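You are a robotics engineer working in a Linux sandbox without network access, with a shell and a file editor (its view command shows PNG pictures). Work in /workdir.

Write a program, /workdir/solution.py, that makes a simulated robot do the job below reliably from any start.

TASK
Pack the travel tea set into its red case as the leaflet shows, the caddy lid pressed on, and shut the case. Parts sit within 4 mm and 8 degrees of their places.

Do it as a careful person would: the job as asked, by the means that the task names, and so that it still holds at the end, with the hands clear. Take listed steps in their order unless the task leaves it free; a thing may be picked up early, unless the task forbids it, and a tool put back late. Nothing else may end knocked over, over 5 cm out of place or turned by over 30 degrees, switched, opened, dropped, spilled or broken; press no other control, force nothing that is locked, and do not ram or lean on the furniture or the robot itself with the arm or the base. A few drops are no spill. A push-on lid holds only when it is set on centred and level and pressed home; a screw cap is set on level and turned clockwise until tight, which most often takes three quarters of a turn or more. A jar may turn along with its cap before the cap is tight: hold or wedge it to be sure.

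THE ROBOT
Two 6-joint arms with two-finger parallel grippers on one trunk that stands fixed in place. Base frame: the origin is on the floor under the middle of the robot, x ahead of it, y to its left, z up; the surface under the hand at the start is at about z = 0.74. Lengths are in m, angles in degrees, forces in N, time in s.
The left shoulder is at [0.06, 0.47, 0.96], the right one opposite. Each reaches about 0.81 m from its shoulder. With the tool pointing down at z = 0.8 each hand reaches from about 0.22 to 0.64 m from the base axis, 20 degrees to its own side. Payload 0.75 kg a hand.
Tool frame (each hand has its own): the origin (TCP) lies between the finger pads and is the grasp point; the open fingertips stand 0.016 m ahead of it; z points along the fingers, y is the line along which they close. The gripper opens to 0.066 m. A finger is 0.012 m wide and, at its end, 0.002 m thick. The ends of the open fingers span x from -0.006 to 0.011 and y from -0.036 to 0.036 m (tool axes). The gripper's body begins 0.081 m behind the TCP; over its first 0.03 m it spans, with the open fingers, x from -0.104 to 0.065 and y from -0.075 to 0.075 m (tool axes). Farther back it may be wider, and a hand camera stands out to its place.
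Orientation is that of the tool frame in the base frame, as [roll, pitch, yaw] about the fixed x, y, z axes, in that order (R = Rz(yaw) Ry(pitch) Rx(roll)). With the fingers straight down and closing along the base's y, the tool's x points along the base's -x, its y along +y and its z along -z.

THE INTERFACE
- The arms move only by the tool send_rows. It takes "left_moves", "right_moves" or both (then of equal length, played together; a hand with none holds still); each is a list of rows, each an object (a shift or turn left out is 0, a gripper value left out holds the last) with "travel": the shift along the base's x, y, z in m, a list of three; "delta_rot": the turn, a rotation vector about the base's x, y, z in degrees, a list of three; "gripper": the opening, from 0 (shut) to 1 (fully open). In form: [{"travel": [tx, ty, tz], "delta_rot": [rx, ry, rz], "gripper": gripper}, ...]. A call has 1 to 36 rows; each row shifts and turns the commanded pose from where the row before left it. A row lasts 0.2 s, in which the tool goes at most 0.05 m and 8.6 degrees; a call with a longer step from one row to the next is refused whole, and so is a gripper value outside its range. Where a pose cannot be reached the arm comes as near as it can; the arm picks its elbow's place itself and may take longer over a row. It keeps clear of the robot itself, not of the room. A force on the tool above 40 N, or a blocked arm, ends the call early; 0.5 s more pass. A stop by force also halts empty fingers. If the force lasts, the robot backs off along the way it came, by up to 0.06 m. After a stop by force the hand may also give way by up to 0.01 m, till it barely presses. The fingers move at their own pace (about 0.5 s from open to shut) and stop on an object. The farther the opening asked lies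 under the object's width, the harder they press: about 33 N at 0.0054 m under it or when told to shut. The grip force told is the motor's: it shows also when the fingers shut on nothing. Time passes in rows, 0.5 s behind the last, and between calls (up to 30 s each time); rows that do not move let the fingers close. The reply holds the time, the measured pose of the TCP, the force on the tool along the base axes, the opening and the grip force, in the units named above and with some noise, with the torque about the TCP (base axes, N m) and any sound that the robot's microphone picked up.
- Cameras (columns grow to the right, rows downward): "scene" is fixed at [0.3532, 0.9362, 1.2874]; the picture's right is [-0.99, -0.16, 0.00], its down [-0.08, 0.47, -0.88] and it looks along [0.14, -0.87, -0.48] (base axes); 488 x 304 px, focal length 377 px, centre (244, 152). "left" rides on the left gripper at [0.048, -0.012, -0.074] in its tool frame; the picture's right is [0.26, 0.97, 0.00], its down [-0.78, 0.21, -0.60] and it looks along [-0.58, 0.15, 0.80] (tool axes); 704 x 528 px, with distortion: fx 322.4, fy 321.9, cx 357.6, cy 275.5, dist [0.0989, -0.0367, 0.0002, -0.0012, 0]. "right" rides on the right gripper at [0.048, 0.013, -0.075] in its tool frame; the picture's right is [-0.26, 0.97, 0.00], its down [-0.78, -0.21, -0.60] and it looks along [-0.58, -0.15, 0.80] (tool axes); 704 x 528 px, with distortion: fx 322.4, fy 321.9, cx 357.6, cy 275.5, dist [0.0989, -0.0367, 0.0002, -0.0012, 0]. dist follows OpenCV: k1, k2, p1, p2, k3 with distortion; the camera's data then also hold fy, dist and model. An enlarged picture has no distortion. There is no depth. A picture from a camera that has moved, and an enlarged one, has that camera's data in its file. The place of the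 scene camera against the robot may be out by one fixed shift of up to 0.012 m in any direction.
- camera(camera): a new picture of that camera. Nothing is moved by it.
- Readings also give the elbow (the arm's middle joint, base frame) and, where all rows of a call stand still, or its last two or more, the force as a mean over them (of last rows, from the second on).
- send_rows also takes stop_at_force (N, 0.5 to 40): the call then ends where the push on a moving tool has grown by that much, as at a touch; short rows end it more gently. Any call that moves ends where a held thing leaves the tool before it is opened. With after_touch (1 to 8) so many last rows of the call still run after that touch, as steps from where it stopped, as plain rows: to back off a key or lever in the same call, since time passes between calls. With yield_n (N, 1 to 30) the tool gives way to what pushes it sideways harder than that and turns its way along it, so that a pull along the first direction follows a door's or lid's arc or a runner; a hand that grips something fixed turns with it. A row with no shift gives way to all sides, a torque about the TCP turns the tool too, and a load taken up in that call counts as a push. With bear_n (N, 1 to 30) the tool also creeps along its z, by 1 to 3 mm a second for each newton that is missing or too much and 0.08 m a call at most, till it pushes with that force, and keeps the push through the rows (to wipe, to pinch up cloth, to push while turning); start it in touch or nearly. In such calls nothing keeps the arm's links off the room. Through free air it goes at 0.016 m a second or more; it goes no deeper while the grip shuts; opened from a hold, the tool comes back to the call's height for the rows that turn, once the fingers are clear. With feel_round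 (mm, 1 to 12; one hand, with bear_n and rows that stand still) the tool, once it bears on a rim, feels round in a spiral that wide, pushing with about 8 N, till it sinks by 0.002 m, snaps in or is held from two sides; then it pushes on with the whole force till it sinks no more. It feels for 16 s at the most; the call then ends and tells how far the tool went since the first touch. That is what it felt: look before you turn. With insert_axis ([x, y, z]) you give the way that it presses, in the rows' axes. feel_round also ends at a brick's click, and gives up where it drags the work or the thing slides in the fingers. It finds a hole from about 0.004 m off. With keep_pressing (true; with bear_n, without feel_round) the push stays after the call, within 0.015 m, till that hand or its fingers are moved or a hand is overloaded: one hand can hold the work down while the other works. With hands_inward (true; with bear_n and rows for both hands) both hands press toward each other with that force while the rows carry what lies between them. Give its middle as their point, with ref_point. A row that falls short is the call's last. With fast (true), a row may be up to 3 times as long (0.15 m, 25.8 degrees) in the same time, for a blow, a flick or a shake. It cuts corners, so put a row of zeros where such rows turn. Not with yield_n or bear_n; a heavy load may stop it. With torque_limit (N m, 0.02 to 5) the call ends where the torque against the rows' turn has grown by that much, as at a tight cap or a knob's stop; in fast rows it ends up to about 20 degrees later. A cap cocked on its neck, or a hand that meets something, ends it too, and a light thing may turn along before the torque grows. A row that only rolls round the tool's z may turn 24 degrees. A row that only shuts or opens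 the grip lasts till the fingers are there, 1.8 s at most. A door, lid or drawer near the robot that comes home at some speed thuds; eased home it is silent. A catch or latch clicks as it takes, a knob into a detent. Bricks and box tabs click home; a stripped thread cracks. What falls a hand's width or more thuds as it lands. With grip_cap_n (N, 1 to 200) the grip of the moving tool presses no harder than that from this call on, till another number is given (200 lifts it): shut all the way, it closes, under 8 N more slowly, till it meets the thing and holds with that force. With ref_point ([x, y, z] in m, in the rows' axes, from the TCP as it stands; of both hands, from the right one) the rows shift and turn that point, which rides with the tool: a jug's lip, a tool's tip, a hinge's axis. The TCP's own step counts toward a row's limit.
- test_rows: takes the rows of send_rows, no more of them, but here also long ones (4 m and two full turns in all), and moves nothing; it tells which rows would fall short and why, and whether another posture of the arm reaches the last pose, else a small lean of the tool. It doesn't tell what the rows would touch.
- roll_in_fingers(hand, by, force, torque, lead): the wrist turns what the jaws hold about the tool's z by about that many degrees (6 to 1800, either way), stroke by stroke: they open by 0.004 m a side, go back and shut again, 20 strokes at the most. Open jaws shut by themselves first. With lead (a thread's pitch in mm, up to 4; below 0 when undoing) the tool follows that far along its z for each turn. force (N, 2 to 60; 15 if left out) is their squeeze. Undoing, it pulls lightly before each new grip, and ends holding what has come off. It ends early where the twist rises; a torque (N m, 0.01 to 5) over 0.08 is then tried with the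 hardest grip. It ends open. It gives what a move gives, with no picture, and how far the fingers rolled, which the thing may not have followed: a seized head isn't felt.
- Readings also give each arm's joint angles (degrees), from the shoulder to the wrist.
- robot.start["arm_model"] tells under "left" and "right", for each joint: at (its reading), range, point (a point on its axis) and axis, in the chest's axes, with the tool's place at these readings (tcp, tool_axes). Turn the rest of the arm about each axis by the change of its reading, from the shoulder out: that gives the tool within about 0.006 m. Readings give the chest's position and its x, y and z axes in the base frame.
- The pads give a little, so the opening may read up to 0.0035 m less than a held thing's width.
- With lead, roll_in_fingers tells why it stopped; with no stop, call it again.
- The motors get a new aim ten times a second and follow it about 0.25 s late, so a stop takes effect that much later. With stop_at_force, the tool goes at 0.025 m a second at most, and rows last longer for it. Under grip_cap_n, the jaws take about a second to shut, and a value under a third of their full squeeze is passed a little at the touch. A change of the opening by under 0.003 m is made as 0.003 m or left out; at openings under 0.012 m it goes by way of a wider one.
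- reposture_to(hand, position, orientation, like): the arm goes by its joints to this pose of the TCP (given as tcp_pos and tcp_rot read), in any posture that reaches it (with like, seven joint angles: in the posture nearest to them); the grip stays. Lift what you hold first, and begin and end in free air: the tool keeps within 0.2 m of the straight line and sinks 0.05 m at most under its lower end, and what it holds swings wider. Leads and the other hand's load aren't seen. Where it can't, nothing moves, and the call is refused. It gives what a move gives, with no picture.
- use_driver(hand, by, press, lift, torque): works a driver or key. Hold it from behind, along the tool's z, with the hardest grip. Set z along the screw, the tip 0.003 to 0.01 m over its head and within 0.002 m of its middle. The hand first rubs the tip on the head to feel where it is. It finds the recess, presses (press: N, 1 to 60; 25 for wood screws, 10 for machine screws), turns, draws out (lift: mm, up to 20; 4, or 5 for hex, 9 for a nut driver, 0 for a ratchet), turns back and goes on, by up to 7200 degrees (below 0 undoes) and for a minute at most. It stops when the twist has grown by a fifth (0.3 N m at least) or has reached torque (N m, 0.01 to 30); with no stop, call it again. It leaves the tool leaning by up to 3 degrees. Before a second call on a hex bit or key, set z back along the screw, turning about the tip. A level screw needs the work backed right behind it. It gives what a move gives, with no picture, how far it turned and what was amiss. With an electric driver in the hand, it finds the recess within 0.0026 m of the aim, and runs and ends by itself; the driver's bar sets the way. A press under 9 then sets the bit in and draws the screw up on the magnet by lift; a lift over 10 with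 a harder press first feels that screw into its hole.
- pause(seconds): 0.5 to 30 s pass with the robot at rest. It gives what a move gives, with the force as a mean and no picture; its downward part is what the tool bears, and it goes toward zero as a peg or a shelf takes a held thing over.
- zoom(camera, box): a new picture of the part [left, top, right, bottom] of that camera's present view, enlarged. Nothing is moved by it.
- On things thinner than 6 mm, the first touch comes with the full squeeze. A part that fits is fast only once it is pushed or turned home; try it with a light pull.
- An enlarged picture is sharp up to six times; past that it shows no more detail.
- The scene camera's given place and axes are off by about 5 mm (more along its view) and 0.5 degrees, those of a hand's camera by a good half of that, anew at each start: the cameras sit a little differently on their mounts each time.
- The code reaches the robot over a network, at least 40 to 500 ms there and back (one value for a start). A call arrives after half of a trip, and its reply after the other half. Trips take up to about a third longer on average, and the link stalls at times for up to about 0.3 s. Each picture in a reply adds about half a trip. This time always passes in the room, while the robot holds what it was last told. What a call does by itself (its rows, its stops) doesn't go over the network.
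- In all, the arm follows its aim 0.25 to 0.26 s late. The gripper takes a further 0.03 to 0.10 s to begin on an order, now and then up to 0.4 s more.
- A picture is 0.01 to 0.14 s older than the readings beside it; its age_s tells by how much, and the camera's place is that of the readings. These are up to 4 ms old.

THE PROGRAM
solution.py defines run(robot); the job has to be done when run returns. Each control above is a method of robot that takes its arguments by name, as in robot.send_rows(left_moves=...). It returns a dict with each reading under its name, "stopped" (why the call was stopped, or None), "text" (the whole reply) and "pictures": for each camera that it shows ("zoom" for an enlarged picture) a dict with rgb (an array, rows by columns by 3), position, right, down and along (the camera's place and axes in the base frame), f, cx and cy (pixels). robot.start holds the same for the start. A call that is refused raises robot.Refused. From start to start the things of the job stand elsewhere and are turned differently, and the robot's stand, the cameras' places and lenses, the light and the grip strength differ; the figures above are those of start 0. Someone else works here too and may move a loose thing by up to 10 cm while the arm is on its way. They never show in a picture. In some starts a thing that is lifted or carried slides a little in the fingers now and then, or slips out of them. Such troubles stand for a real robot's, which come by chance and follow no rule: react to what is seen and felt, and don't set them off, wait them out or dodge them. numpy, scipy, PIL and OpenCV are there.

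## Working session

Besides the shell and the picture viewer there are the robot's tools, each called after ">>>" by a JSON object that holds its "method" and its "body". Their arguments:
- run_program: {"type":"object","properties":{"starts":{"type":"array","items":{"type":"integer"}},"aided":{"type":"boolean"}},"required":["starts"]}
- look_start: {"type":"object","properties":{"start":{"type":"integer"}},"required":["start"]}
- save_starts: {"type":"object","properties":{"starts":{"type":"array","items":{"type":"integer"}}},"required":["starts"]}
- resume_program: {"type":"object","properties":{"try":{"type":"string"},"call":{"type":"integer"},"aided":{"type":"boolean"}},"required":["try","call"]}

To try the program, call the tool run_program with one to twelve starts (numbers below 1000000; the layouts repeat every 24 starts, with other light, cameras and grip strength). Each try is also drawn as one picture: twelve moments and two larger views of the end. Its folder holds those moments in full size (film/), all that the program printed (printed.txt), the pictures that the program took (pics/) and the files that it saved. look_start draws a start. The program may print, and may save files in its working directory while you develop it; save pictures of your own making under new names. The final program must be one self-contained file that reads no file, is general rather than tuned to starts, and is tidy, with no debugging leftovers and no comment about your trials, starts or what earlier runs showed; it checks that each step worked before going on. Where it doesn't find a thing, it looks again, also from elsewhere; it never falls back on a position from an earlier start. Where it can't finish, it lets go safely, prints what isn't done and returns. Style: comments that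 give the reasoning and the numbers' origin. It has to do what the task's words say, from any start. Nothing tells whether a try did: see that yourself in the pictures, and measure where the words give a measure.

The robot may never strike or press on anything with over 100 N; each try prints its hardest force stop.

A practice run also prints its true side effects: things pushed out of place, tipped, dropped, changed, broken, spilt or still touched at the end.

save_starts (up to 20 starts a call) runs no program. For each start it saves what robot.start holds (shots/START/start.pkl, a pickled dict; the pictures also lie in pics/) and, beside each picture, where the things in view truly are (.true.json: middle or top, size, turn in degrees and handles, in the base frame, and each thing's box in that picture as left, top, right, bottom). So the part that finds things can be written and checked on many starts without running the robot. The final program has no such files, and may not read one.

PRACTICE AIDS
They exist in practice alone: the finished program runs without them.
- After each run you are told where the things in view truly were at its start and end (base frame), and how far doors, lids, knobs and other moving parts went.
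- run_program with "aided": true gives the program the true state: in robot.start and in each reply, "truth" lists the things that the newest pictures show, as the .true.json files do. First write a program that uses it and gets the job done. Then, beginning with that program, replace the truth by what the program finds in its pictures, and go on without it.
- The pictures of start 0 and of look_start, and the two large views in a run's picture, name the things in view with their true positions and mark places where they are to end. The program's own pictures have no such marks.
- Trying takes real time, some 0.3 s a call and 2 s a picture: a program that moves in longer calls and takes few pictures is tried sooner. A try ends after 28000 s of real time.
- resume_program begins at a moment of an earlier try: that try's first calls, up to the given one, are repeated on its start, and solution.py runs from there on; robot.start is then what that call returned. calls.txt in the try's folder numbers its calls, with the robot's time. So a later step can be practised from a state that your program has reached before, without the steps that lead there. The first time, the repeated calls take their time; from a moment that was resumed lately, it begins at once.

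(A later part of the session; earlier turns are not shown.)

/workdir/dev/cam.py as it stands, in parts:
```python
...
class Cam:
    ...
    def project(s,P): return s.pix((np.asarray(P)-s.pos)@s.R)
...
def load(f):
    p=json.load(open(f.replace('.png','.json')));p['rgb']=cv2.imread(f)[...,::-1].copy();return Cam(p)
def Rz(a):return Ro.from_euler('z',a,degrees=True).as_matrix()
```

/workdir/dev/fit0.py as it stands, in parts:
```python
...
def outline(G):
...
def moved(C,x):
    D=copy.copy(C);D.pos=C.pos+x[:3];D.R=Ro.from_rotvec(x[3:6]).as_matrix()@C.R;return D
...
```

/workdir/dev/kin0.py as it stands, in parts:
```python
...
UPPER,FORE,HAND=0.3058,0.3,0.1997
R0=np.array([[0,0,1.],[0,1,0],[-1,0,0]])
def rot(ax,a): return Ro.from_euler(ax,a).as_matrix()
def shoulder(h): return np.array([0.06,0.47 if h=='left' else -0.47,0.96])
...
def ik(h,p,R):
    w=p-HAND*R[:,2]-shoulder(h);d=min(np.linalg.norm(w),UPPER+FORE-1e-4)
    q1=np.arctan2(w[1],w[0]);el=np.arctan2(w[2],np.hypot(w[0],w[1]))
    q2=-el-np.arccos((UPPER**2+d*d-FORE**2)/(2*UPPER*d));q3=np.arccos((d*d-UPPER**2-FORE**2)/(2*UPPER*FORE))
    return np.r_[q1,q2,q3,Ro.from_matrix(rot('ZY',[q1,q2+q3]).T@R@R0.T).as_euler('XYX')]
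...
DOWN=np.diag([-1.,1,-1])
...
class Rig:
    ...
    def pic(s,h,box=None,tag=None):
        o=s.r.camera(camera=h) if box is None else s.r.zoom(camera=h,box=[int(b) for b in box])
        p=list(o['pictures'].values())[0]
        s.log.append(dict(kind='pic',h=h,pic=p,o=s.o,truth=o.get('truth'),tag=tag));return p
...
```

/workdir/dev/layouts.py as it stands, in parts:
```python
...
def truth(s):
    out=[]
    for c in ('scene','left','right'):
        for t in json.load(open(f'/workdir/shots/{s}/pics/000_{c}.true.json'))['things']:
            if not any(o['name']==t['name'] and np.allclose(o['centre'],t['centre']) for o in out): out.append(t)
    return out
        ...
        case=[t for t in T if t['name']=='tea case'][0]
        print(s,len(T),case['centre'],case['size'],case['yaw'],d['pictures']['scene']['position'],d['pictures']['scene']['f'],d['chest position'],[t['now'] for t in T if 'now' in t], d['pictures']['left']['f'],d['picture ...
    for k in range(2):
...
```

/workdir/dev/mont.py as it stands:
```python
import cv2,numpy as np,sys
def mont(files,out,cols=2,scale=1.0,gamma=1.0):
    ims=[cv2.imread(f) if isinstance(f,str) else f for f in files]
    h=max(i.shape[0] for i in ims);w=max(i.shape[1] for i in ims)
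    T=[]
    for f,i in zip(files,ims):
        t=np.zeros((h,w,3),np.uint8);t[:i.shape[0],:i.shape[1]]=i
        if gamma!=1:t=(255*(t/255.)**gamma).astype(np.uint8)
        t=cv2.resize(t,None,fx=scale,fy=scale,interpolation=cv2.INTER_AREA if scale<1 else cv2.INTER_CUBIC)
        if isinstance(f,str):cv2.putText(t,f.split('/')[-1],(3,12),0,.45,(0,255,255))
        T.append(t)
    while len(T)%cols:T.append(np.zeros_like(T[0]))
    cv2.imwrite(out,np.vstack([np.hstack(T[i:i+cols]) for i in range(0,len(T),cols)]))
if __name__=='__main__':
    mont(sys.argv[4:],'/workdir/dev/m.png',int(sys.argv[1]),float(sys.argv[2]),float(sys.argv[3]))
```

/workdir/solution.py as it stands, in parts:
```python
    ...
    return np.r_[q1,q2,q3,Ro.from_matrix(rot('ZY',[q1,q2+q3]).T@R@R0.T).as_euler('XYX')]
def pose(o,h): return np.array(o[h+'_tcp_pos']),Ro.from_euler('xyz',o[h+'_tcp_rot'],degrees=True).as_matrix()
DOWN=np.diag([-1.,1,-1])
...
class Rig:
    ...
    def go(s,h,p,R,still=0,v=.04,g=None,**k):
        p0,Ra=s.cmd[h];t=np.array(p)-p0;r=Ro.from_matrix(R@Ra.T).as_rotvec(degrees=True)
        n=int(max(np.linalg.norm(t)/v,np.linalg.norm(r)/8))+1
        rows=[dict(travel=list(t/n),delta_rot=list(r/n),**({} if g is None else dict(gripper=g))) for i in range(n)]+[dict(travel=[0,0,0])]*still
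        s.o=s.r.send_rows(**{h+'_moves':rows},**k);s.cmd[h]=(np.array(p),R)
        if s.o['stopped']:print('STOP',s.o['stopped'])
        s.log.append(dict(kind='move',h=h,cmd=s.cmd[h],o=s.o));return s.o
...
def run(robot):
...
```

View /workdir/dev/m.png

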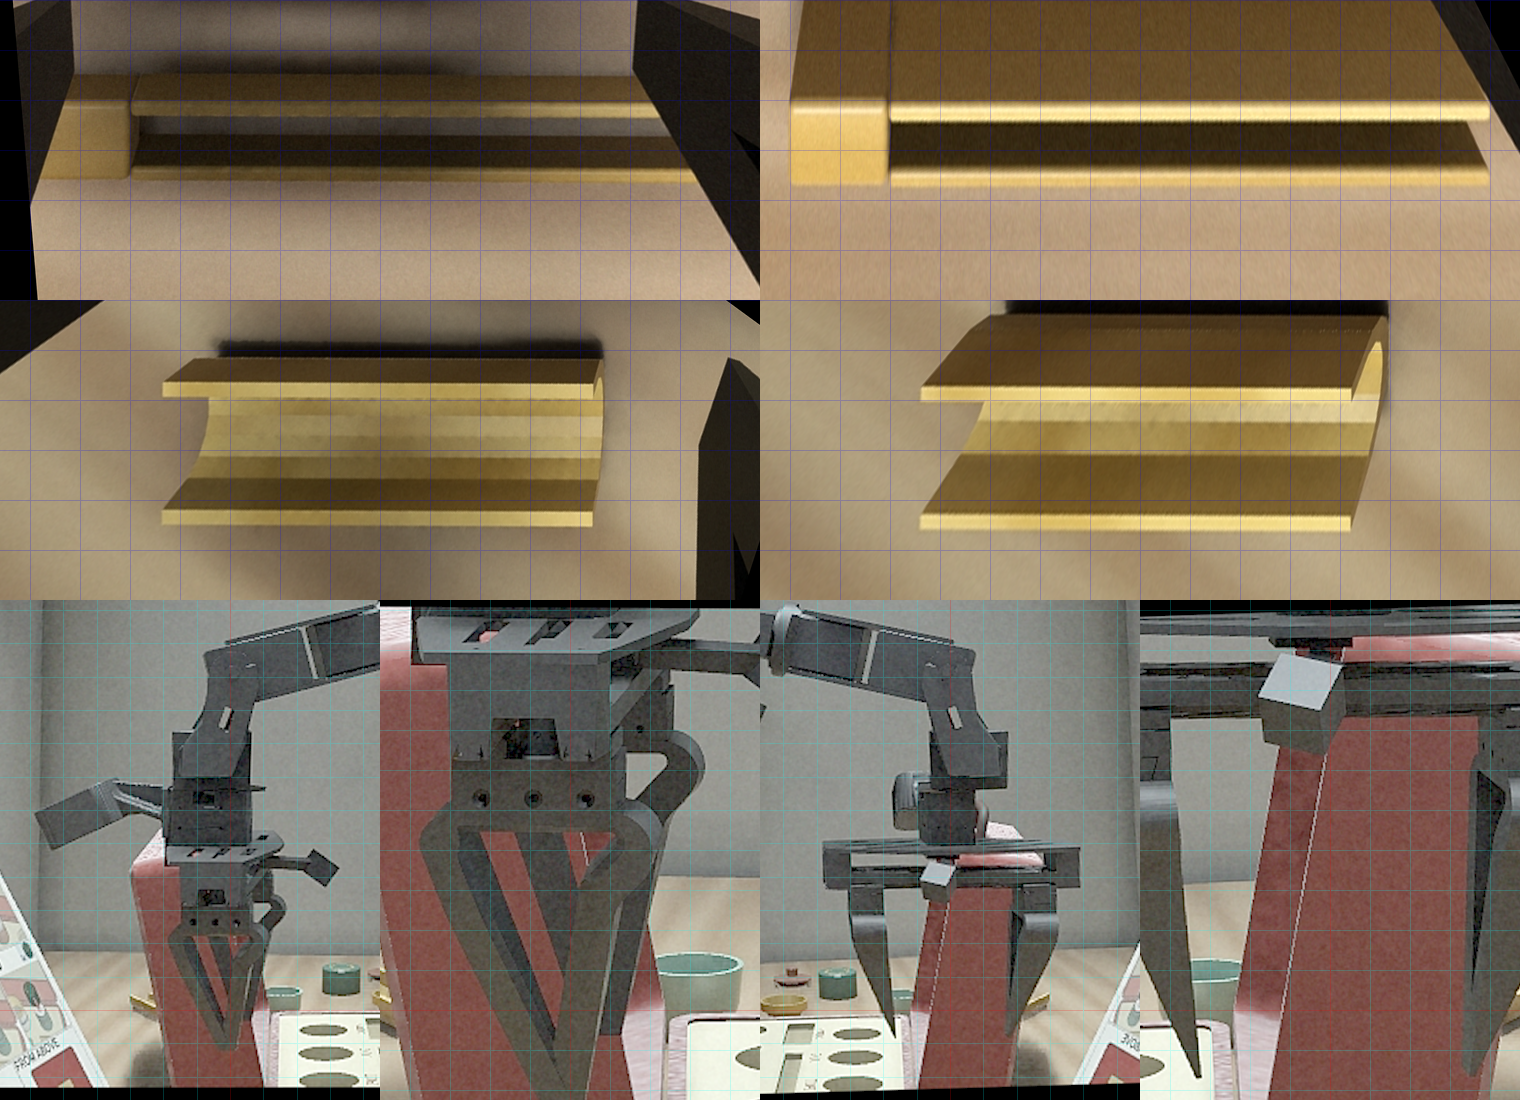

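```bash
cd /workdir/dev
cat > t7.py <<'E'
from fit0 import *
V,G=pickle.load(open('V.pkl','rb'))
def fk2(h,q,x):
    q=q+np.radians(x[:6]);B=Ro.from_rotvec([x[15],x[16],0],degrees=True).as_matrix()
    A=rot('ZXY',[q[0],np.radians(x[20]),q[1]]);E=A@rot('XZY',[np.radians(x[21]),np.radians(x[22]),q[2]]);R=E@rot('XYX',q[3:])@R0
    p=(UPPER+x[18]/1000)*A[:,0]+(FORE+x[19]/1000)*E[:,0]+HAND*R[:,2]+[0,0,.127]
    Y=Rz(x[17]);return Y@(shoulder(h)-[0,0,.127]+B@p-[.41,0,0])+[.41,0,0]+x[12:15]/1000,Y@B@R
for run in('006_start3','006_start4'):
  for h in('left','right'):
    D=[]
    for v in [v for v in V if v['run']==run and v['h']==h and v['n']>160]:
        p,R=pose(v['o'],h);Y=Rz(v['yaw']);o=np.array([*v['c'],.770])
        D.append((ik(h,p,R),R.T@(Y@v['C0'].pos+o+[0,0,.002]-p),R.T@Y@v['C0'].R,Y@v['C'].pos+o,Y@v['C'].R,p,R))
    mp=np.mean([d[1] for d in D],0);mR=Ro.from_matrix([d[2] for d in D]).mean().as_matrix()
    def res(x):
        out=[]
        for d in D:
            p,R=fk2(h,d[0],x);out.append(np.r_[(p+R@(mp+x[6:9]/1000)-d[3])*1000,3*Ro.from_matrix(R@Ro.from_rotvec(x[9:12],degrees=True).as_matrix()@mR@d[4].T).as_rotvec(degrees=True)])
        return np.array(out)
    e=1e-3
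    for name,sig in(('tilt',[2,2,1,1,1,.5,e,e,e,e,e]),('len',[2,2,1,e,e,.5,5,5,e,e,e]),('twist',[2,2,1,e,e,.5,e,e,1,1,1]),('all',[2,2,1,.5,.5,.5,2,2,.3,.3,.3])):
        sig=[3]*6+[5]*3+[.3]*3+sig
        x=least_squares(lambda x:np.r_[res(x).ravel(),.25*x/sig],np.zeros(23)).x
        print(h,name,round(res(x).std(),3),x[6:9],x[12:])
# depth pictures
from mont import mont
tiles=[]
for v in sorted([v for v in V if v['n']>300],key=lambda v:v['C'].pos[2])[1:4:2]:
    C=v['C'];u,w=np.meshgrid(np.arange(-.15,.15,.0004),np.arange(.1,-.1,-.0004))
    m=(C.project(np.stack([u,w,0*u],-1))-.5).astype(np.float32);im=cv2.remap(C.rgb[...,::-1],m[...,0],m[...,1],cv2.INTER_CUBIC)
    P,_=outline(G)
    for d,col in((.008,(0,0,255)),(.014,(0,255,0)),(.020,(255,0,0))):
        Q=P[:-80]-[0,0,d];Q=C.pos+(Q-C.pos)*C.pos[2]/(C.pos[2]+d)
        for q in Q:cv2.circle(im,(int((q[0]+.15)/.0004),int((.1-q[1])/.0004)),1,col,-1)
    tiles.append(im)
mont(tiles,'m.png',2)
E
python3 t7.py
```

```text
left tilt 0.219 [ 5.69  0.82 -4.82] [-0.06 -0.82 -0.14  0.22  0.72  0.3   0.   -0.   -0.    0.    0.  ]
left len 0.349 [ 5.6   0.72 -4.27] [ 1.07 -1.67  0.21 -0.    0.    0.05  0.46 -0.57 -0.   -0.    0.  ]
left twist 0.301 [ 5.45  0.77 -4.49] [ 0.73 -1.39  0.34 -0.    0.    0.11  0.   -0.   -0.48  0.07  0.07]
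left all 0.21 [ 5.75  0.84 -4.89] [ 0.36 -1.38 -0.8   0.17  0.65  0.3   0.23 -0.59 -0.06  0.07  0.07]
right tilt 0.135 [0.04 0.89 0.88] [-0.97 -0.55 -0.23 -0.1  -0.1  -0.25  0.   -0.    0.    0.   -0.  ]
right len 0.153 [0.14 0.85 0.87] [-0.95 -0.36 -0.54 -0.   -0.   -0.31  0.25 -0.2  -0.   -0.    0.  ]
right twist 0.148 [0.13 0.92 0.89] [-0.96 -0.46 -0.13 -0.   -0.   -0.28  0.   -0.   -0.12 -0.04 -0.04]
right all 0.13 [0.1  0.88 1.12] [-1.06 -0.71 -0.44 -0.1  -0.1  -0.24  0.39  0.   -0.   -0.01 -0.03]
left tilt 0.149 [ 2.42 -0.51 -4.28] [-1.23  1.97  0.29 -0.53 -0.2  -0.08  0.    0.   -0.   -0.    0.  ]
left len 0.162 [ 2.39 -0.5  -4.22] [-2.19  3.34  0.1  -0.    0.   -0.11  0.36  0.26 -0.   -0.    0.  ]
left twist 0.161 [ 2.4  -0.45 -4.5 ] [-1.83  2.88  0.11 -0.   -0.   -0.12  0.    0.   -0.02 -0.09 -0.01]
left all 0.141 [ 2.46 -0.49 -3.99] [-1.42  2.35  0.28 -0.48 -0.2  -0.13  0.31  0.19 -0.02 -0.08  0.  ]
right tilt 0.228 [ 2.55  1.04 -5.3 ] [-2.98 -2.61 -0.45  0.22 -0.58 -0.49  0.   -0.    0.    0.   -0.  ]
right len 0.375 [ 2.88  1.12 -5.23] [-3.76 -3.43 -1.   -0.   -0.   -0.57  0.72 -0.2  -0.   -0.    0.  ]
right twist 0.353 [ 2.87  1.17 -5.47] [-3.69 -3.37 -0.15 -0.   -0.   -0.56  0.   -0.   -0.34  0.01 -0.03]
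right all 0.218 [ 2.64  1.02 -4.94] [-3.05 -2.77 -1.15  0.21 -0.58 -0.47  0.84 -0.18 -0.    0.09 -0.01]
```

View /workdir/dev/m.png

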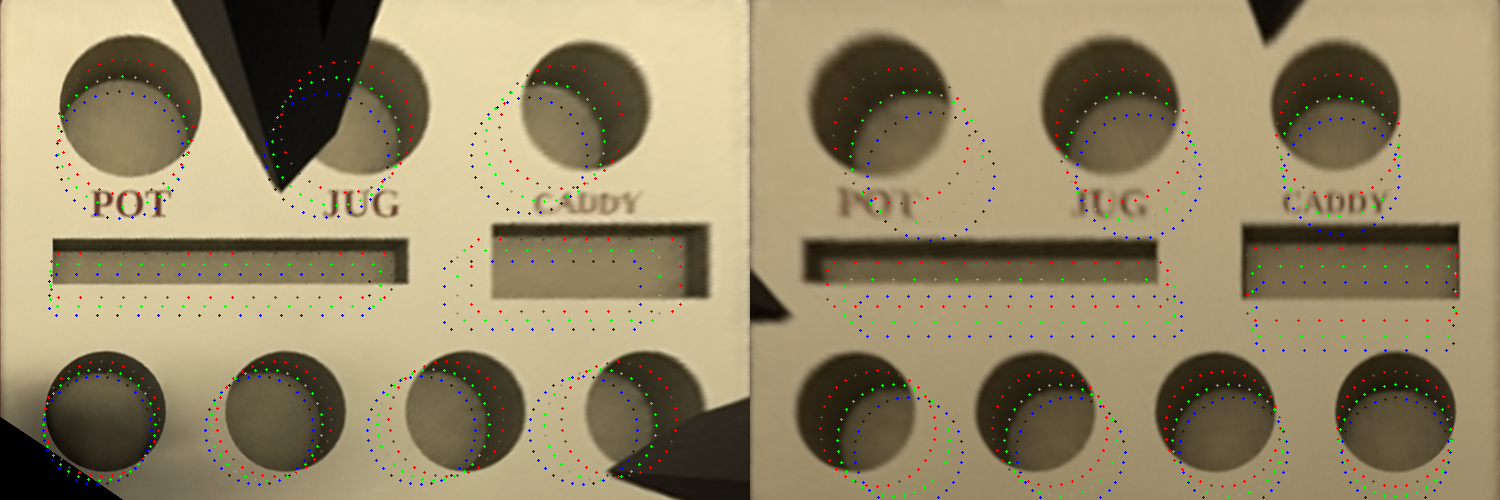

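```bash
mkdir -p /workdir/src; cd /workdir/src; cat > 10_geometry.py <<'E'
"""Packs the travel tea set into its case in the leaflet's order and shuts the case.

The arms' readings are several degrees off, while the seats leave about 1 mm of
play. So each arm first calibrates itself on the case's foam, whose cut-outs make
a good target. Parts are found by their colour and their rims, and each is seen
again just before it is gripped, in the fingers above its seat, and once released.

Lengths are in m and angles in radians. A pose is a 4 x 4 matrix in the base frame.
"""
import itertools

import cv2
import numpy as np
from scipy.optimize import least_squares
from scipy.spatial.transform import Rotation

MM = 0.001
DEG = np.pi / 180
TABLE = 0.74
UP = np.array([0.0, 0.0, 1.0])


class Trouble(Exception):
    """A step did not work; the caller looks again and decides how to go on."""


# ---------------------------------------------------------------- poses

def turn(axis, angle):
    """Rotation matrices about the axis 'x', 'y' or 'z', for one angle or many."""
    angle = np.asarray(angle, float)
    k = 'xyz'.index(axis)
    i, j = (k + 1) % 3, (k + 2) % 3
    matrix = np.zeros(angle.shape + (3, 3))
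    matrix[..., k, k] = 1
    matrix[..., i, i] = matrix[..., j, j] = np.cos(angle)
    matrix[..., j, i] = np.sin(angle)
    matrix[..., i, j] = -np.sin(angle)
    return matrix


def frame(place=(0, 0, 0), rotation=np.eye(3)):
    """Poses from places and rotation matrices."""
    place = np.asarray(place, float)
    pose = np.zeros(np.broadcast_shapes(place.shape[:-1], rotation.shape[:-2]) + (4, 4))
    pose[..., :3, :3], pose[..., :3, 3], pose[..., 3, 3] = rotation, place, 1
    return pose


def upright(place, yaw=0.0):
    return frame(place, turn('z', yaw))


def yaw_of(pose):
    return np.arctan2(pose[..., 1, 0], pose[..., 0, 0])


def tilt_of(pose):
    return np.arccos(np.clip(pose[2, 2], -1, 1))


def wrap(angle, period=2 * np.pi):
    return (angle + period / 2) % period - period / 2


def norm(vectors):
    return np.sqrt(np.sum(np.square(vectors), axis=-1))


def inverse(pose):
    back = np.swapaxes(pose[..., :3, :3], -1, -2)
    return frame(-(back @ pose[..., :3, 3:])[..., 0], back)


def carry(pose, points):
    """Points (n x 3) given in a pose's frame, in the frame that the pose is given in."""
    return points @ np.swapaxes(pose[..., :3, :3], -1, -2) + pose[..., None, :3, 3]


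def shifted(pose, by):
    return frame(by) @ pose


def small_move(six):
    """Poses from a shift and a rotation vector."""
    six = np.asarray(six, float)
    return frame(six[..., :3], Rotation.from_rotvec(six[..., 3:]).as_matrix())


def as_six(pose):
    return np.concatenate([pose[..., :3, 3], Rotation.from_matrix(pose[..., :3, :3]).as_rotvec()], -1)


def grid(*axes):
    """Every combination of the given values, one to a row."""
    return np.stack(np.meshgrid(*axes, indexing='ij'), -1).reshape(-1, len(axes)).astype(float)


def span(half, step):
    """Values from -half to half, zero among them."""
    count = int(round(half / step))
    return np.arange(-count, count + 1) * step


# ---------------------------------------------------------------- solids

class Solid:
    """A box, or a cylinder about its z axis, given by its middle's pose and half sizes."""

    def __init__(self, pose, half, is_round=False):
        self.pose, self.half, self.is_round = pose, np.asarray(half, float), is_round

    @classmethod
    def between(cls, pose, low, high, is_round=False):
        low, high = np.array(low, float), np.array(high, float)
        return cls(pose @ frame((low + high) / 2), (high - low) / 2, is_round)

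    def local(self, points):
        return (points - self.pose[:3, 3]) @ self.pose[:3, :3]

    def distance(self, points):
        """Distance to the surface, below zero inside."""
        inner = np.abs(self.local(points))
        if self.is_round:
            over = [np.hypot(inner[..., 0], inner[..., 1]) - self.half[0], inner[..., 2] - self.half[2]]
        else:
            over = [inner[..., k] - self.half[k] for k in range(3)]
        return np.sqrt(sum(np.maximum(o, 0) ** 2 for o in over)) + np.minimum(np.maximum.reduce(over), 0)

    def corners(self):
        if not self.is_round:
            return carry(self.pose, grid((-1, 1), (-1, 1), (-1, 1)) * self.half)
        angle, side = grid(np.arange(16) * np.pi / 8, (-1, 1)).T
        return carry(self.pose, np.c_[np.cos(angle), np.sin(angle), side] * self.half)

    def hides(self, eye, points):
        """Whether the solid's box stands between the eye and each point."""
        start = self.local(eye)
        way = self.local(points) - start + 1e-9
        first, second = (-self.half - start) / way, (self.half - start) / way
        enter, leave = np.minimum(first, second).max(-1), np.maximum(first, second).min(-1)
        return (enter < leave) & (enter < 1) & (leave > 0)


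# An outline is an array of edge samples: n x (point, direction along the edge, facing) x 3.
# An edge is only looked for from the side that it faces.

def circle(radius, z, at=(0, 0), flank=False, count=48):
    """A level circle: a rim seen from above, or (flank) a line round a wall."""
    angle = np.arange(count) * 2 * np.pi / count
    out = np.c_[np.cos(angle), np.sin(angle), 0 * angle]
    facing = out - 0.15 * UP if flank else np.tile(UP, (count, 1))
    return np.stack([radius * out + [*at, z], np.cross(UP, out), facing], 1)


def line(start, end, step=4 * MM, facing=UP):
    start, end = np.array(start, float), np.array(end, float)
    count = max(int(norm(end - start) / step), 3)
    points = start + (np.arange(count)[:, None] + 0.5) / count * (end - start)
    along = (end - start) / norm(end - start)
    return np.stack([points, np.tile(along, (count, 1)), np.tile(facing, (count, 1))], 1)


def rectangle(at, half, z, step, trim):
    """A level rectangle, run anticlockwise like a circle, without its corners."""
    signs = np.array([(-1, -1), (1, -1), (1, 1), (-1, 1), (-1, -1)])
    corners = np.c_[np.array(at) + signs * half, np.full(5, z)]
    sides = []
    for start, end in zip(corners, corners[1:]):
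        cut = trim * (end - start) / norm(end - start)
        sides.append(line(start + cut, end - cut, step))
    return np.concatenate(sides)

E
cat > 20_things.py <<'E'

# ---------------------------------------------------------------- the tea set
# All sizes were measured in enlarged pictures. The case's frame lies in the middle of the
# foam's top, x to the right as the leaflet draws it and y toward the hinge.

FOAM_TOP = TABLE + 30 * MM
FOAM_HALF = np.array([150, 105]) * MM
CASE_HALF = np.array([158, 113]) * MM
HINGE = np.array([0, 114, 2]) * MM
LID_DEPTH = 82 * MM
LID_OPEN = 102 * DEG
HANDLE = np.array([0, -253, 27]) * MM       # the middle of its bar, from the hinge, lid shut

# Round holes as x, y, radius, depth; slots as x, y, half length, half width, depth.
HOLES = {name: np.array(size) * MM for name, size in {
    'teapot': (-98, 57.7, 28.25, 15), 'jug': (-6, 57.7, 27.5, 18), 'caddy': (84, 57.7, 25.7, 20),
    'cup 1': (-108, -64.5, 24, 16), 'cup 2': (-36, -64.5, 24, 16),
    'cup 3': (36, -64.5, 24, 16), 'cup 4': (108, -64.5, 24, 16)}.items()}
SLOTS = {name: np.array(size) * MM for name, size in {
    'tongs': (-58, -4.4, 71.1, 9.05, 6), 'scoop': (90, -4.4, 43.6, 15.05, 6)}.items()}


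def foam_outline():
    """The foam's edges, each run so that the bright foam lies to its right."""
    border = rectangle((0, 0), FOAM_HALF, 0, 12 * MM, 12 * MM)
    border[:, 1] *= -1
    return np.concatenate([circle(hole[2], 0, hole[:2], count=32) for hole in HOLES.values()]
                          + [rectangle(slot[:2], slot[2:4], 0, 6 * MM, 2 * MM) for slot in SLOTS.values()]
                          + [border])


FOAM_OUTLINE = foam_outline()


def lid_pose(case, angle):
    return case @ frame(HINGE, turn('x', -angle))


def case_solids(case, angle=LID_OPEN):
    """The tray, then the hollow lid: four walls, its padded top and the handle."""
    x, y, wall, pad = CASE_HALF[0], -2 * CASE_HALF[1] - MM, 8 * MM, 58 * MM
    pieces = [((-x, y, 0), (wall - x, 0, LID_DEPTH)), ((x - wall, y, 0), (x, 0, LID_DEPTH)),
              ((-x, y, 0), (x, y + wall, LID_DEPTH)), ((-x, -wall, 0), (x, 0, LID_DEPTH)),
              ((-x, y, pad), (x, 0, LID_DEPTH)),
              (HANDLE - np.array([46, 5, 5]) * MM, HANDLE + np.array([46, 27, 5]) * MM)]
    tray = Solid.between(case, (*-CASE_HALF, TABLE - FOAM_TOP), (*CASE_HALF, HINGE[2]))
    return [tray] + [Solid.between(lid_pose(case, angle), *piece) for piece in pieces]

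E
cat > 30_arm.py <<'E'

# ---------------------------------------------------------------- the arms
# Link lengths follow from arm_model. The six angles here are: the waist's heading, the upper
# arm's pitch below level, the elbow's bend, the forearm's roll, the wrist's bend and its roll.

UPPER_ARM, FOREARM, WRIST_TO_TCP = 0.3058, 0.3000, 0.1997
FOOT_TO_SHOULDER = 0.127
TOOL_IN_WRIST = np.array([[0.0, 0, 1], [0, 1, 0], [-1, 0, 0]])
DOWN = np.diag([-1.0, 1, -1])
TIP = 16 * MM                               # the fingertips stand this far ahead of the TCP
FULL_OPEN = 66 * MM

# The joints' ranges in those angles, less some room for corrections. The elbow and the wrist
# also stay off straight, where a small move of the tool needs a large one of the joints.
JOINT_LOW = np.array([-150, -150, 18, -120, 16, -168]) * DEG
JOINT_HIGH = np.array([150, -9.7, 150, 120, 122, 168]) * DEG
# Friction keeps each joint this far behind its command, whichever way it last moved.
FRICTION_LAG = np.array([0.11, 0.74, 0.37, 0.17, 0.19, 0.19]) * DEG
# At rest the command leads the joints by this much to carry the arm's weight.
SAG = np.array([0, -0.7, -0.45, 0, 0.2, 0]) * DEG

# What calibration finds for an arm, with the spread expected of it: the joints' zeros,
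# the shift and tilt of the arm's foot, the shift and turn of the camera on its mount.
ERROR_SPREAD = np.r_[np.array([1.5, 0.7, 0.7, 3, 2, 3]) * DEG,
                     1.5 * MM, 1.5 * MM, 0.5 * MM, 0.4 * DEG, 0.4 * DEG, 0.01 * DEG,
                     [3.5 * MM] * 3, [0.3 * DEG] * 3]


def tool_rotation(heading, tilt=0.0, lean=0.0):
    """Fingers down, then swung toward the heading by tilt (about their closing line)."""
    return turn('z', heading) @ turn('y', -np.asarray(tilt)) @ turn('x', lean) @ DOWN


def finger_corners(opening, side, levels):
    """Corners of one finger's cross-sections, at the given distances behind its tip."""
    levels = np.asarray(levels) * MM
    steps = np.array([0, 58, 68, 74, 90]) * MM

    def taper(*values):
        return np.interp(levels, steps, values) * MM

    xs = taper(-3.5, -26, -26, -20, -20), taper(8.5, 31, 31, 20, 20)
    ys = taper(0, 2, 2, 2, 2), taper(2.5, 25, 26, 26, 26)
    return np.concatenate([np.c_[x, side * (opening / 2 + y), TIP - levels] for x in xs for y in ys])


def hand_balls(opening):
    """The hand as balls (x, y, z, radius) in the tool's frame, measured in side views."""
    balls = []
    for side in (-1, 1):
        corners = finger_corners(opening, side, (0, 9, 19, 30, 43, 58, 72)).reshape(4, -1, 3)
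        points = np.concatenate([*corners, (corners[1] + corners[3]) / 2])
        balls.append(np.c_[points, np.zeros(len(points))])
    rail = grid((-16, 12), span(63, 21), (-87,), (18,))
    housing = grid((-90, -66, -42), (-7, 7), (-118,), (22,))
    others = np.array([(55, 13, -84, 14), (55, -13, -84, 14), (36, 0, -88, 16),
                       (-6, 0, -125, 34), (0, 0, -157, 34), (0, 0, -195, 30)])
    return np.concatenate(balls + [rail * MM, housing * MM, others * MM])


class Arm:
    """One arm: its calibrated geometry, and moves that allow for the joints' friction."""

    def __init__(self, robot, side):
        self.robot, self.side = robot, side
        self.outward = 1 if side == 'left' else -1
        start = robot.start
        self.shoulder = np.add(start['arm_model'][side]['point'][1], start['chest position'])
        self.errors = np.zeros(len(ERROR_SPREAD))
        self.read(start)
        picture = start['pictures'][side]
        axes = Rotation.from_matrix(np.c_[picture['right'], picture['down'], picture['along']]).as_matrix()
        self.mount = inverse(self.tool) @ frame(picture['position'], axes)
        self.lens = Lens(picture)
        self.aim = self.joints + SAG        # the commanded pose, as joint angles
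        self.lag = np.zeros(6)              # how much of FRICTION_LAG is taken up, with its sign
        self.held = None                    # the part in the fingers ...
        self.hold = None                    # ... and its pose in the tool's frame

    # -- geometry; errors = 0 gives the poses that the robot reads and is commanded in

    def root(self, errors):
        foot = frame(self.shoulder - FOOT_TO_SHOULDER * UP)
        return foot @ small_move(errors[6:12]) @ frame(FOOT_TO_SHOULDER * UP)

    def links(self, joints, errors):
        """Poses of the forearm, at the elbow, and of the tool."""
        q = np.moveaxis(joints + errors[:6], -1, 0)
        upper = turn('z', q[0]) @ turn('y', q[1])
        forearm = self.root(errors) @ frame(UPPER_ARM * upper[..., 0], upper @ turn('y', q[2]))
        wrist = turn('x', q[3]) @ turn('y', q[4]) @ turn('x', q[5]) @ TOOL_IN_WRIST
        return forearm, forearm @ frame([FOREARM, 0, 0] + WRIST_TO_TCP * wrist[..., 2], wrist)

    def joints_for(self, tool, errors=None):
        """Joint angles, elbow up, for tool poses. Out of reach, the elbow comes out straight."""
        errors = self.errors if errors is None else errors
        tool = inverse(self.root(errors)) @ tool
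        x, y, z = np.moveaxis(tool[..., :3, 3] - WRIST_TO_TCP * tool[..., :3, 2], -1, 0)
        far = np.clip(np.sqrt(x * x + y * y + z * z), 0.05, UPPER_ARM + FOREARM - 1e-6)
        waist = np.arctan2(y, x)
        pitch = -np.arctan2(z, np.hypot(x, y)) - np.arccos(
            (UPPER_ARM ** 2 + far ** 2 - FOREARM ** 2) / (2 * UPPER_ARM * far))
        elbow = np.arccos((far ** 2 - UPPER_ARM ** 2 - FOREARM ** 2) / (2 * UPPER_ARM * FOREARM))
        w = turn('y', -pitch - elbow) @ turn('z', -waist) @ tool[..., :3, :3] @ TOOL_IN_WRIST.T
        return np.stack([waist, pitch, elbow, np.arctan2(w[..., 1, 0], -w[..., 2, 0]),
                         np.arccos(np.clip(w[..., 0, 0], -1, 1)),
                         np.arctan2(w[..., 0, 1], w[..., 0, 2])], -1) - errors[:6]

    def leeway(self, tools):
        """How far the tightest joint stays from its limit; below zero a pose is out of reach."""
        joints = self.joints_for(tools)
        return np.minimum(joints - JOINT_LOW, JOINT_HIGH - joints).min(-1)

    def eye_at(self, joints, errors):
        """The camera's pose: x to the picture's right, y down, z along the view."""
        mount = frame(errors[12:15]) @ self.mount @ small_move(np.r_[0, 0, 0, errors[15:18]])
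        return self.links(joints, errors)[1] @ mount

    @property
    def tool(self):
        return self.links(self.joints, self.errors)[1]

    @property
    def eye(self):
        return self.eye_at(self.joints, self.errors)

    def clearance(self, tools, solids, opening, load=None):
        """For each tool pose, the least gap from hand, forearm and load (points) to the solids."""
        balls = hand_balls(opening)
        if load is not None:
            balls = np.r_[balls, np.c_[load, np.zeros(len(load))]]
        along = grid(np.linspace(0, FOREARM, 11), (0,), (0,))
        forearm = self.links(self.joints_for(tools), self.errors)[0]
        points = np.concatenate([carry(tools, balls[:, :3]), carry(forearm, along)], 1)
        radii = np.r_[balls[:, 3], np.full(len(along), 28 * MM)]
        gaps = np.full(points.shape[:2], 0.05)      # more room than this is of no interest
        sizes = np.broadcast_to(radii, gaps.shape)
        for solid in solids:
            corners = solid.corners()
            near = points[..., 2] - radii < corners[:, 2].max() + 0.05
            near &= (norm(tools[:, :2, 3] - solid.pose[:2, 3]) < norm(solid.half) + 0.22)[:, None] | (
                corners[:, 2].max() > TABLE + 0.1)
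            gaps[near] = np.minimum(gaps[near], solid.distance(points[near]) - sizes[near])
        # Only fingers and load may come down to the table.
        body = radii > 0
        return np.minimum(gaps.min(1), (points[:, body, 2] - radii[body]).min(1) - TABLE)

    # -- motion

    def read(self, reply):
        rotation = Rotation.from_euler('xyz', reply[self.side + '_tcp_rot'], degrees=True).as_matrix()
        self.joints = self.joints_for(frame(reply[self.side + '_tcp_pos'], rotation), 0 * self.errors)
        self.opening = reply[self.side + '_opening']
        self.force = np.array(reply[self.side + '_force'])

    def send(self, aims, opening=None, pace=1.0, **options):
        """Commands the joint angles in turn. Returns why the robot stopped early, or None."""
        poses = self.links(np.array([self.aim, *aims]), 0 * self.errors)[1]
        rows = []
        for before, after in zip(poses, poses[1:]):
            travel = after[:3, 3] - before[:3, 3]
            swing = Rotation.from_matrix(after[:3, :3] @ before[:3, :3].T).as_rotvec(degrees=True)
            count = int(max(norm(travel) / 0.049, norm(swing) / 8.5) / pace) + 1   # a row's limits
            rows += [{'travel': (travel / count).tolist(), 'delta_rot': (swing / count).tolist()}
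                     for _ in range(count)]
        if opening is not None:
            rows[0]['gripper'] = float(np.clip(opening / FULL_OPEN, 0, 1))
        lead = self.aim - self.joints
        for first in range(0, len(rows), 36):
            reply = self.robot.send_rows(**{self.side + '_moves': rows[first:first + 36]}, **options)
            self.read(reply)
            if reply['stopped']:            # the robot then takes the measured pose as its command
                self.aim, self.lag = self.joints.copy(), np.clip(-SAG, -FRICTION_LAG, FRICTION_LAG)
                return reply['stopped']
        self.aim = np.array(aims[-1])
        self.lag = np.clip(self.lag + self.aim - self.joints - lead, -FRICTION_LAG, FRICTION_LAG)
        return None

    def follow(self, tools, opening=None, pace=1.0, **options):
        """Goes through the tool poses, each joint commanded ahead by its friction's lag."""
        sag = self.aim - self.joints - self.lag
        start, last, lag, aims = self.joints, self.joints, self.lag, []
        for joints in self.joints_for(np.reshape(tools, (-1, 4, 4))):
            # A joint that has next to no way to go is left as it sticks.
            share = np.clip(np.abs(joints - last) / (0.04 * DEG) - 0.5, 0, 1)
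            lag = lag + share * (np.sign(joints - last) * FRICTION_LAG - lag)
            aims.append(joints + sag + lag)
            last = joints
        stopped = self.send(aims, opening, pace, **options)
        if stopped:
            raise Trouble(f'the {self.side} arm {stopped}')
        self.lag = np.where(np.abs(self.joints - start) > 0.5 * DEG, lag, self.lag)

    def miss(self, tool, point):
        """How far a point of the tool's frame lies from where that tool pose would put it."""
        return (carry(self.tool, np.array([point])) - carry(tool, np.array([point])))[0]

    def settle(self, tool, point=(0, 0, TIP), across=0.5 * MM, height=1.0 * MM, tries=5):
        """Corrects, by the readings, until the point is that near to its place."""
        for _ in range(tries):
            miss = self.miss(tool, point)
            if norm(miss[:2]) < across and abs(miss[2]) < height:
                return
            self.follow(tool)

E
cat > 40_vision.py <<'E'

# ---------------------------------------------------------------- pictures

class Lens:
    def __init__(self, picture):
        self.focal = np.array([picture['f'], picture.get('fy', picture['f'])])
        self.centre = np.array([picture['cx'], picture['cy']]) - 0.5     # from pixel edges to indices
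        self.distortion = np.array(picture.get('dist', np.zeros(5)), float)
        self.shape = picture['rgb'].shape[:2]

    def pixels(self, points):
        """Where points in the camera's frame appear."""
        depth = np.maximum(points[..., 2], 2 * MM)
        x, y = points[..., 0] / depth, points[..., 1] / depth
        k1, k2, p1, p2, k3 = self.distortion
        r2 = np.minimum(x * x + y * y, 2.2)     # the formula only holds up to the picture's corners
        gain = 1 + r2 * (k1 + r2 * (k2 + r2 * k3))
        near_x, near_y = np.clip(x, -1.5, 1.5), np.clip(y, -1.5, 1.5)
        return np.stack([x * gain + 2 * p1 * near_x * near_y + p2 * (r2 + 2 * near_x ** 2),
                         y * gain + 2 * p2 * near_x * near_y + p1 * (r2 + 2 * near_y ** 2)],
                        -1) * self.focal + self.centre

    def free_of(self, bodies):
        """A mask of the pixels that none of these convex bodies (their corners) covers."""
        mask = np.ones(self.shape, np.uint8)
        for corners in bodies:
            ahead, behind = corners[corners[:, 2] >= 5 * MM], corners[corners[:, 2] < 5 * MM]
            if len(ahead) == 0:
                continue
            # What lies behind the camera is cut off.
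            share = (ahead[:, None, 2:] - 5 * MM) / (ahead[:, None, 2:] - behind[:, 2:])
            cuts = (ahead[:, None] + share * (behind - ahead[:, None])).reshape(-1, 3)
            hull = cv2.convexHull(np.round(self.pixels(np.r_[ahead, cuts])).astype(np.int32))
            cv2.fillConvexPoly(mask, hull, 0)
        return cv2.erode(mask, np.ones((7, 7), np.uint8), borderValue=0)


def sample(image, pixels):
    """The image's values at the pixels; zero outside it."""
    flat = pixels.reshape(-1, 2).astype(np.float32)
    padded = np.resize(flat, (-(-len(flat) // 1000), 1000, 2))      # remap takes a map of limited sides
    values = cv2.remap(image, padded, None, cv2.INTER_LINEAR)
    return values.reshape(-1, *image.shape[2:])[:len(flat)].reshape(pixels.shape[:-1] + image.shape[2:])


def finger_bodies(arm):
    """The two fingers' corners in the frame of the hand's camera."""
    to_eye = inverse(arm.eye) @ arm.tool
    return [carry(to_eye, finger_corners(arm.opening, side, (-1, 58, 68, 74))) for side in (-1, 1)]


class View:
    """A new picture from a hand's camera, with the calibrated pose that it was taken from."""

    def __init__(self, arm):
        rgb = arm.robot.camera(camera=arm.side)['pictures'][arm.side]['rgb']
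        self.arm, self.lens, self.joints = arm, arm.lens, arm.joints
        self.eye, self.tool = arm.eye, arm.tool
        self.fingers = finger_bodies(arm)
        self.free = self.lens.free_of(self.fingers)
        # In logarithms, edges and colours are the same in light and in shade. The 12 grey
        # levels keep the grain of dark places down.
        self.image = np.log(cv2.GaussianBlur(np.asarray(rgb, np.float32), (0, 0), 0.9) + 12)

    def pixels(self, points):
        return self.lens.pixels((points - self.eye[:3, 3]) @ self.eye[:3, :3])

    def mask(self, solids):
        """From now on, leaves out what these solids and the fingers cover."""
        to_eye = inverse(self.eye)
        self.free = self.lens.free_of(self.fingers + [carry(to_eye, solid.corners()) for solid in solids])
        return self

    def trace(self, outline, pose):
        """An outline's pixels, the unit normals there, and which of its samples can be seen."""
        back = np.swapaxes(pose[..., :3, :3], -1, -2)
        points = carry(pose, outline[:, 0])
        pixels = self.pixels(points)
        along = self.pixels(points + 1e-4 * outline[:, 1] @ back) - pixels
        normals = along[..., ::-1] * [-1, 1] / (norm(along)[..., None] + 1e-12)
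        faces = np.sum((self.eye[:3, 3] - points) * (outline[:, 2] @ back), -1) > 0
        return pixels, normals, faces & (sample(self.free, pixels) > 0)

    def step(self, pixels, normals, width, signed):
        """How much the picture changes across each pixel; signed: how much brighter it gets."""
        change = sample(self.image, pixels + width * normals) - sample(self.image, pixels - width * normals)
        return change[..., 1] if signed else norm(change) / np.sqrt(3)

    def edges_near(self, outline, pose, reach, signed):
        """Looks across the outline, up to reach pixels, for the strongest edge at each sample."""
        pixels, normals, seen = self.trace(outline, pose)
        offsets = span(reach + 0.5, 0.5)
        probes = pixels[:, None] + offsets[:, None] * normals[:, None]
        steps = self.step(probes, normals[:, None], 1.0, signed) * sample(self.free, probes)
        best = np.argmax(steps * (1 - 0.4 * (offsets / offsets[-1]) ** 2), 1)
        inner = np.clip(best, 1, len(offsets) - 2)
        before, peak, after = (steps[np.arange(len(best)), inner + k] for k in (-1, 0, 1))
        offset = offsets[inner] + 0.25 * np.clip((before - after) / (before - 2 * peak + after - 1e-9), -2, 2)
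        found = seen & (best == inner) & (peak > 0.035)     # above the grain
        return pixels + offset[:, None] * normals, normals, found, seen


class Fit:
    """An outline laid on the edges in some views: its pose, and how many samples bear it out.

    spread tells how far the pose may be from the guess, along and about the guess's own axes.
    """

    def __init__(self, views, outline, guess, spread, reaches=(4, 3, 2), signed=False):
        six, spread = np.zeros(6), np.array(spread, float)
        for reach in reaches:
            edges = [view.edges_near(outline, guess @ small_move(six), reach, signed) for view in views]
            for _ in range(3):              # Gauss-Newton steps in which stray edges count for little
                poses = guess @ small_move(six + np.r_[np.zeros((1, 6)), 1e-5 * np.eye(6)])
                gaps = np.concatenate([
                    np.sum((view.pixels(carry(poses, outline[found, 0])) - at[found]) * normals[found], -1)
                    for view, (at, normals, found, _) in zip(views, edges)], 1)
                slopes = (gaps[1:] - gaps[0]) / 1e-5
                weighted = slopes / (1 + (gaps[0] / (0.25 * reach)) ** 2)
                six -= np.linalg.solve(weighted @ slopes.T + np.diag(spread ** -2),
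                                       weighted @ gaps[0] + six / spread ** 2)
        self.pose = guess @ small_move(six)
        self.seen = sum(int(edge[3].sum()) for edge in edges)
        self.hits = int(np.sum(np.abs(gaps[0]) < 0.9))
        self.share = self.hits / max(self.seen, 1)


def best_match(views, outline, poses, width, signed=False):
    """Of many poses, the one in which the outline lies on the most edges, give or take width pixels."""
    total, count = np.zeros(len(poses)), np.zeros(len(poses))
    for view in views:
        for first in range(0, len(poses), 1500):
            some = slice(first, first + 1500)
            pixels, normals, seen = view.trace(outline, poses[some])
            steps = view.step(pixels, normals, width, signed)
            total[some] += np.sum(seen * steps / (np.abs(steps) + 0.15), 1)
            count[some] += seen.sum(1)
    return poses[np.argmax(total / (count + 0.3 * len(outline)))]


class Chart:
    """A level patch of the room, onto which pictures are drawn as seen from straight above."""

    def __init__(self, low, high, cell):
        self.low, self.cell = np.array(low, float), cell
        xs, ys = (np.arange(low[k], high[k], cell) for k in (0, 1))
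        self.places = grid(xs, ys).reshape(len(xs), len(ys), 2)

    def draw(self, view, z):
        """The view's colours at height z, and where they could be seen."""
        pixels = view.pixels(np.dstack([self.places, np.full(self.places.shape[:2], z)])).astype(np.float32)
        return (cv2.remap(view.image, pixels, None, cv2.INTER_LINEAR, borderMode=cv2.BORDER_REPLICATE),
                cv2.remap(view.free, pixels, None, cv2.INTER_NEAREST).astype(np.float32))

    def at(self, layer, places):
        return sample(layer, ((places - self.low) / self.cell)[..., ::-1])


def correlate(layer, kernel):
    return cv2.filter2D(layer.astype(np.float32), -1, kernel.astype(np.float32), borderType=cv2.BORDER_CONSTANT)


# ---------------------------------------------------------------- finding the case

ANY_POSE = [0.03] * 3 + [8 * DEG] * 3       # a spread that covers an uncalibrated camera


def foam_pattern(places):
    """1 on the bright foam, -1 in its cut-outs and on the red rim, 0 beyond the case."""
    foam = np.all(np.abs(places) < FOAM_HALF, -1)
    for hole in HOLES.values():
        foam &= norm(places - hole[:2]) > hole[2]
    for slot in SLOTS.values():
        foam &= np.any(np.abs(places - slot[:2]) > slot[2:4], -1)
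    return (2.0 * foam - 1) * np.all(np.abs(places) < CASE_HALF, -1)


def search_case(view):
    """Looks for the foam all over a view. Returns its fit, or None."""
    chart = Chart((0.1, -0.6), (1.0, 0.6), 4 * MM)
    colours, seen = chart.draw(view, FOAM_TOP)
    around = cv2.GaussianBlur(colours[..., 1] * seen, (0, 0), 7) / (cv2.GaussianBlur(seen, (0, 0), 7) + 1e-3)
    contrast = np.tanh((colours[..., 1] - around) / 0.15) * seen
    side = span(0.196, chart.cell)
    offsets = grid(side, side).reshape(len(side), len(side), 2)
    guesses = []
    for yaw in np.arange(0, 360, 5) * DEG:
        score = correlate(contrast, foam_pattern(offsets @ turn('z', yaw)[:2, :2]))
        guesses.append((score.max(), yaw, *chart.places.reshape(-1, 2)[score.argmax()]))
    fits = [Fit([view], FOAM_OUTLINE, upright((x, y, FOAM_TOP), yaw), ANY_POSE,
                (widest, widest, 10, 8, 5, 3, 3), signed=True)
            for _, yaw, x, y in sorted(guesses, reverse=True)[:5] for widest in (10, 20)]
    best = max(fits, key=lambda fit: fit.hits)
    # Turned end for end, the outline still finds the border, but no more than a third of its edges.
    return best if best.hits > 170 and best.share > 0.5 else None

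E
cat > 60_scene.py <<'E'

# ---------------------------------------------------------------- the scene and moving in it

SKY = TABLE + 0.30                          # the open lid and the leaflet stay below this


class Scene:
    """What is known of the things on the table, and how the arms get about among them."""

    def __init__(self, robot):
        self.robot = robot
        self.arms = [Arm(robot, 'right'), Arm(robot, 'left')]
        self.case = None
        self.lid_angle = LID_OPEN
        self.parts = []
        # Until the table has been surveyed, all that might stand on it counts as being there.
        self.fixtures = [Solid.between(np.eye(4), (0.15, -0.9, TABLE), (1.1, 0.9, SKY - 0.02))]
        self.random = np.random.default_rng(0)

    def solids(self, without=()):
        solids = self.fixtures + ([] if self.case is None else case_solids(self.case, self.lid_angle))
        for part in self.parts:
            if part.pose is not None and part not in without:
                solids += part.solids()
        return solids

    # -- paths

    @staticmethod
    def polar(arm, tool):
        """A tool pose as heading, range and height from the shoulder, swing off plumb, and roll."""
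        x, y, _ = tool[:3, 3] - arm.shoulder
        heading = np.arctan2(y, x)
        rotation = turn('z', -heading) @ tool[:3, :3] @ DOWN
        return np.r_[heading, np.hypot(x, y), tool[2, 3], Rotation.from_matrix(rotation).as_euler('YXZ')]

    @staticmethod
    def sweep(arm, stations):
        """Tool poses through polar stations. Such a way stays in reach and never overwinds the wrist."""
        per_step = np.array([2.4 * DEG, 0.02, 0.02, 4 * DEG, 4 * DEG, 4 * DEG])
        polars = np.concatenate([np.linspace(a, b, 2 * int(norm((b - a) / per_step) / 2) + 3)[1:]
                                 for a, b in zip(stations, stations[1:]) if np.any(a != b)])
        heading, reach, z, pitch, lean, roll = polars.T
        place = np.c_[arm.shoulder[0] + reach * np.cos(heading), arm.shoulder[1] + reach * np.sin(heading), z]
        return frame(place, turn('z', heading) @ turn('y', pitch) @ turn('x', lean) @ turn('z', roll) @ DOWN)

    def detours(self, start, goal):
        """Lists of stations from start to goal, the low and short ones first."""
        yield [start, goal]
        for z in np.arange(max(start[2], goal[2]), SKY + 0.12, 0.02):
            above = [np.r_[end[:2], z, end[3:]] for end in (start, goal)]
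            yield [start, *above, goal]
            for reach in (0.5, 0.42, 0.34):
                if reach < max(start[1], goal[1]):
                    drawn_in = [np.r_[end[0], min(reach, end[1]), end[2:]] for end in above]
                    lifted = [np.r_[end[:2], min(z, end[2] + 0.08), end[3:]] for end in (start, goal)]
                    yield [start, lifted[0], *drawn_in, lifted[1], goal]
        scatter = np.array([0.2, 0.06, 0.03, 0.2, 0.1, 0.5])
        for _ in range(250):
            lift = np.r_[0, 0, self.random.uniform(0, 0.1), 0, 0, 0]
            middle = [end + lift + scatter * self.random.normal((0, -1, 1, 0, 0, 0)) for end in (start, goal)]
            yield [start, start + lift / 2, *middle, goal + lift / 2, goal]

    def route(self, arm, tool, opening):
        """The lowest way to a tool pose that keeps clear of everything."""
        solids = self.solids(without=[arm.held])
        load = arm.held.corners(arm.hold) if arm.held else None
        ends = np.array([arm.tool, tool])
        at_ends = arm.clearance(ends, solids, opening, load)
        least_leeway = min(0.0, *arm.leeway(ends)) - 0.3 * DEG
        best, best_lack = None, 8 * MM
        for stations in self.detours(self.polar(arm, ends[0]), self.polar(arm, tool)):
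            tools = self.sweep(arm, stations)
            if arm.leeway(tools).min() < least_leeway or np.abs(np.diff(arm.joints_for(tools), axis=0)).max() > 1:
                continue
            # The moving arm strays by about 1 cm; less room will do only where an end has less.
            from_ends = norm(tools[:, None, :3, 3] - ends[:, :3, 3])
            wanted = np.minimum(18 * MM, (at_ends - MM + 0.1 * from_ends).min(1))
            lack = np.max(wanted - arm.clearance(tools, solids, opening, load))
            if lack < best_lack:
                best, best_lack = tools[1::2], lack
            if lack <= 0:
                break
        if best is None:
            raise Trouble(f'the {arm.side} arm has no clear way')
        return best

    def travel(self, arm, tool, opening=None):
        """Moves a hand through free air, the other arm first out of its way."""
        for other in self.arms:
            if other is not arm and self.in_the_way(other, arm, tool):
                self.park(other)
        arm.follow(self.route(arm, tool, max(arm.opening, opening or 0)), opening)

    @staticmethod
    def in_the_way(other, arm, tool):
        """Hands are 0.12 m in radius; the idle one keeps twice that and more to its own side."""
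        furthest = max(other.outward * tool[1, 3], other.outward * arm.tool[1, 3])
        return other.outward * other.tool[1, 3] < min(furthest + 0.32, 0.5)

    def park(self, arm):
        place = (arm.shoulder[0] + 0.24, arm.shoulder[1] + arm.outward * 0.07, SKY + 0.04)
        if self.parts:
            place = (*place[:2], TABLE + 0.18)
        arm.follow(self.route(arm, frame(place, DOWN), arm.opening))

    # -- choosing where to look from

    def viewpoints(self, arm, targets, distances, count=500):
        """Random reachable and free tool poses from which the camera points at one of the targets."""
        uniform = self.random.uniform
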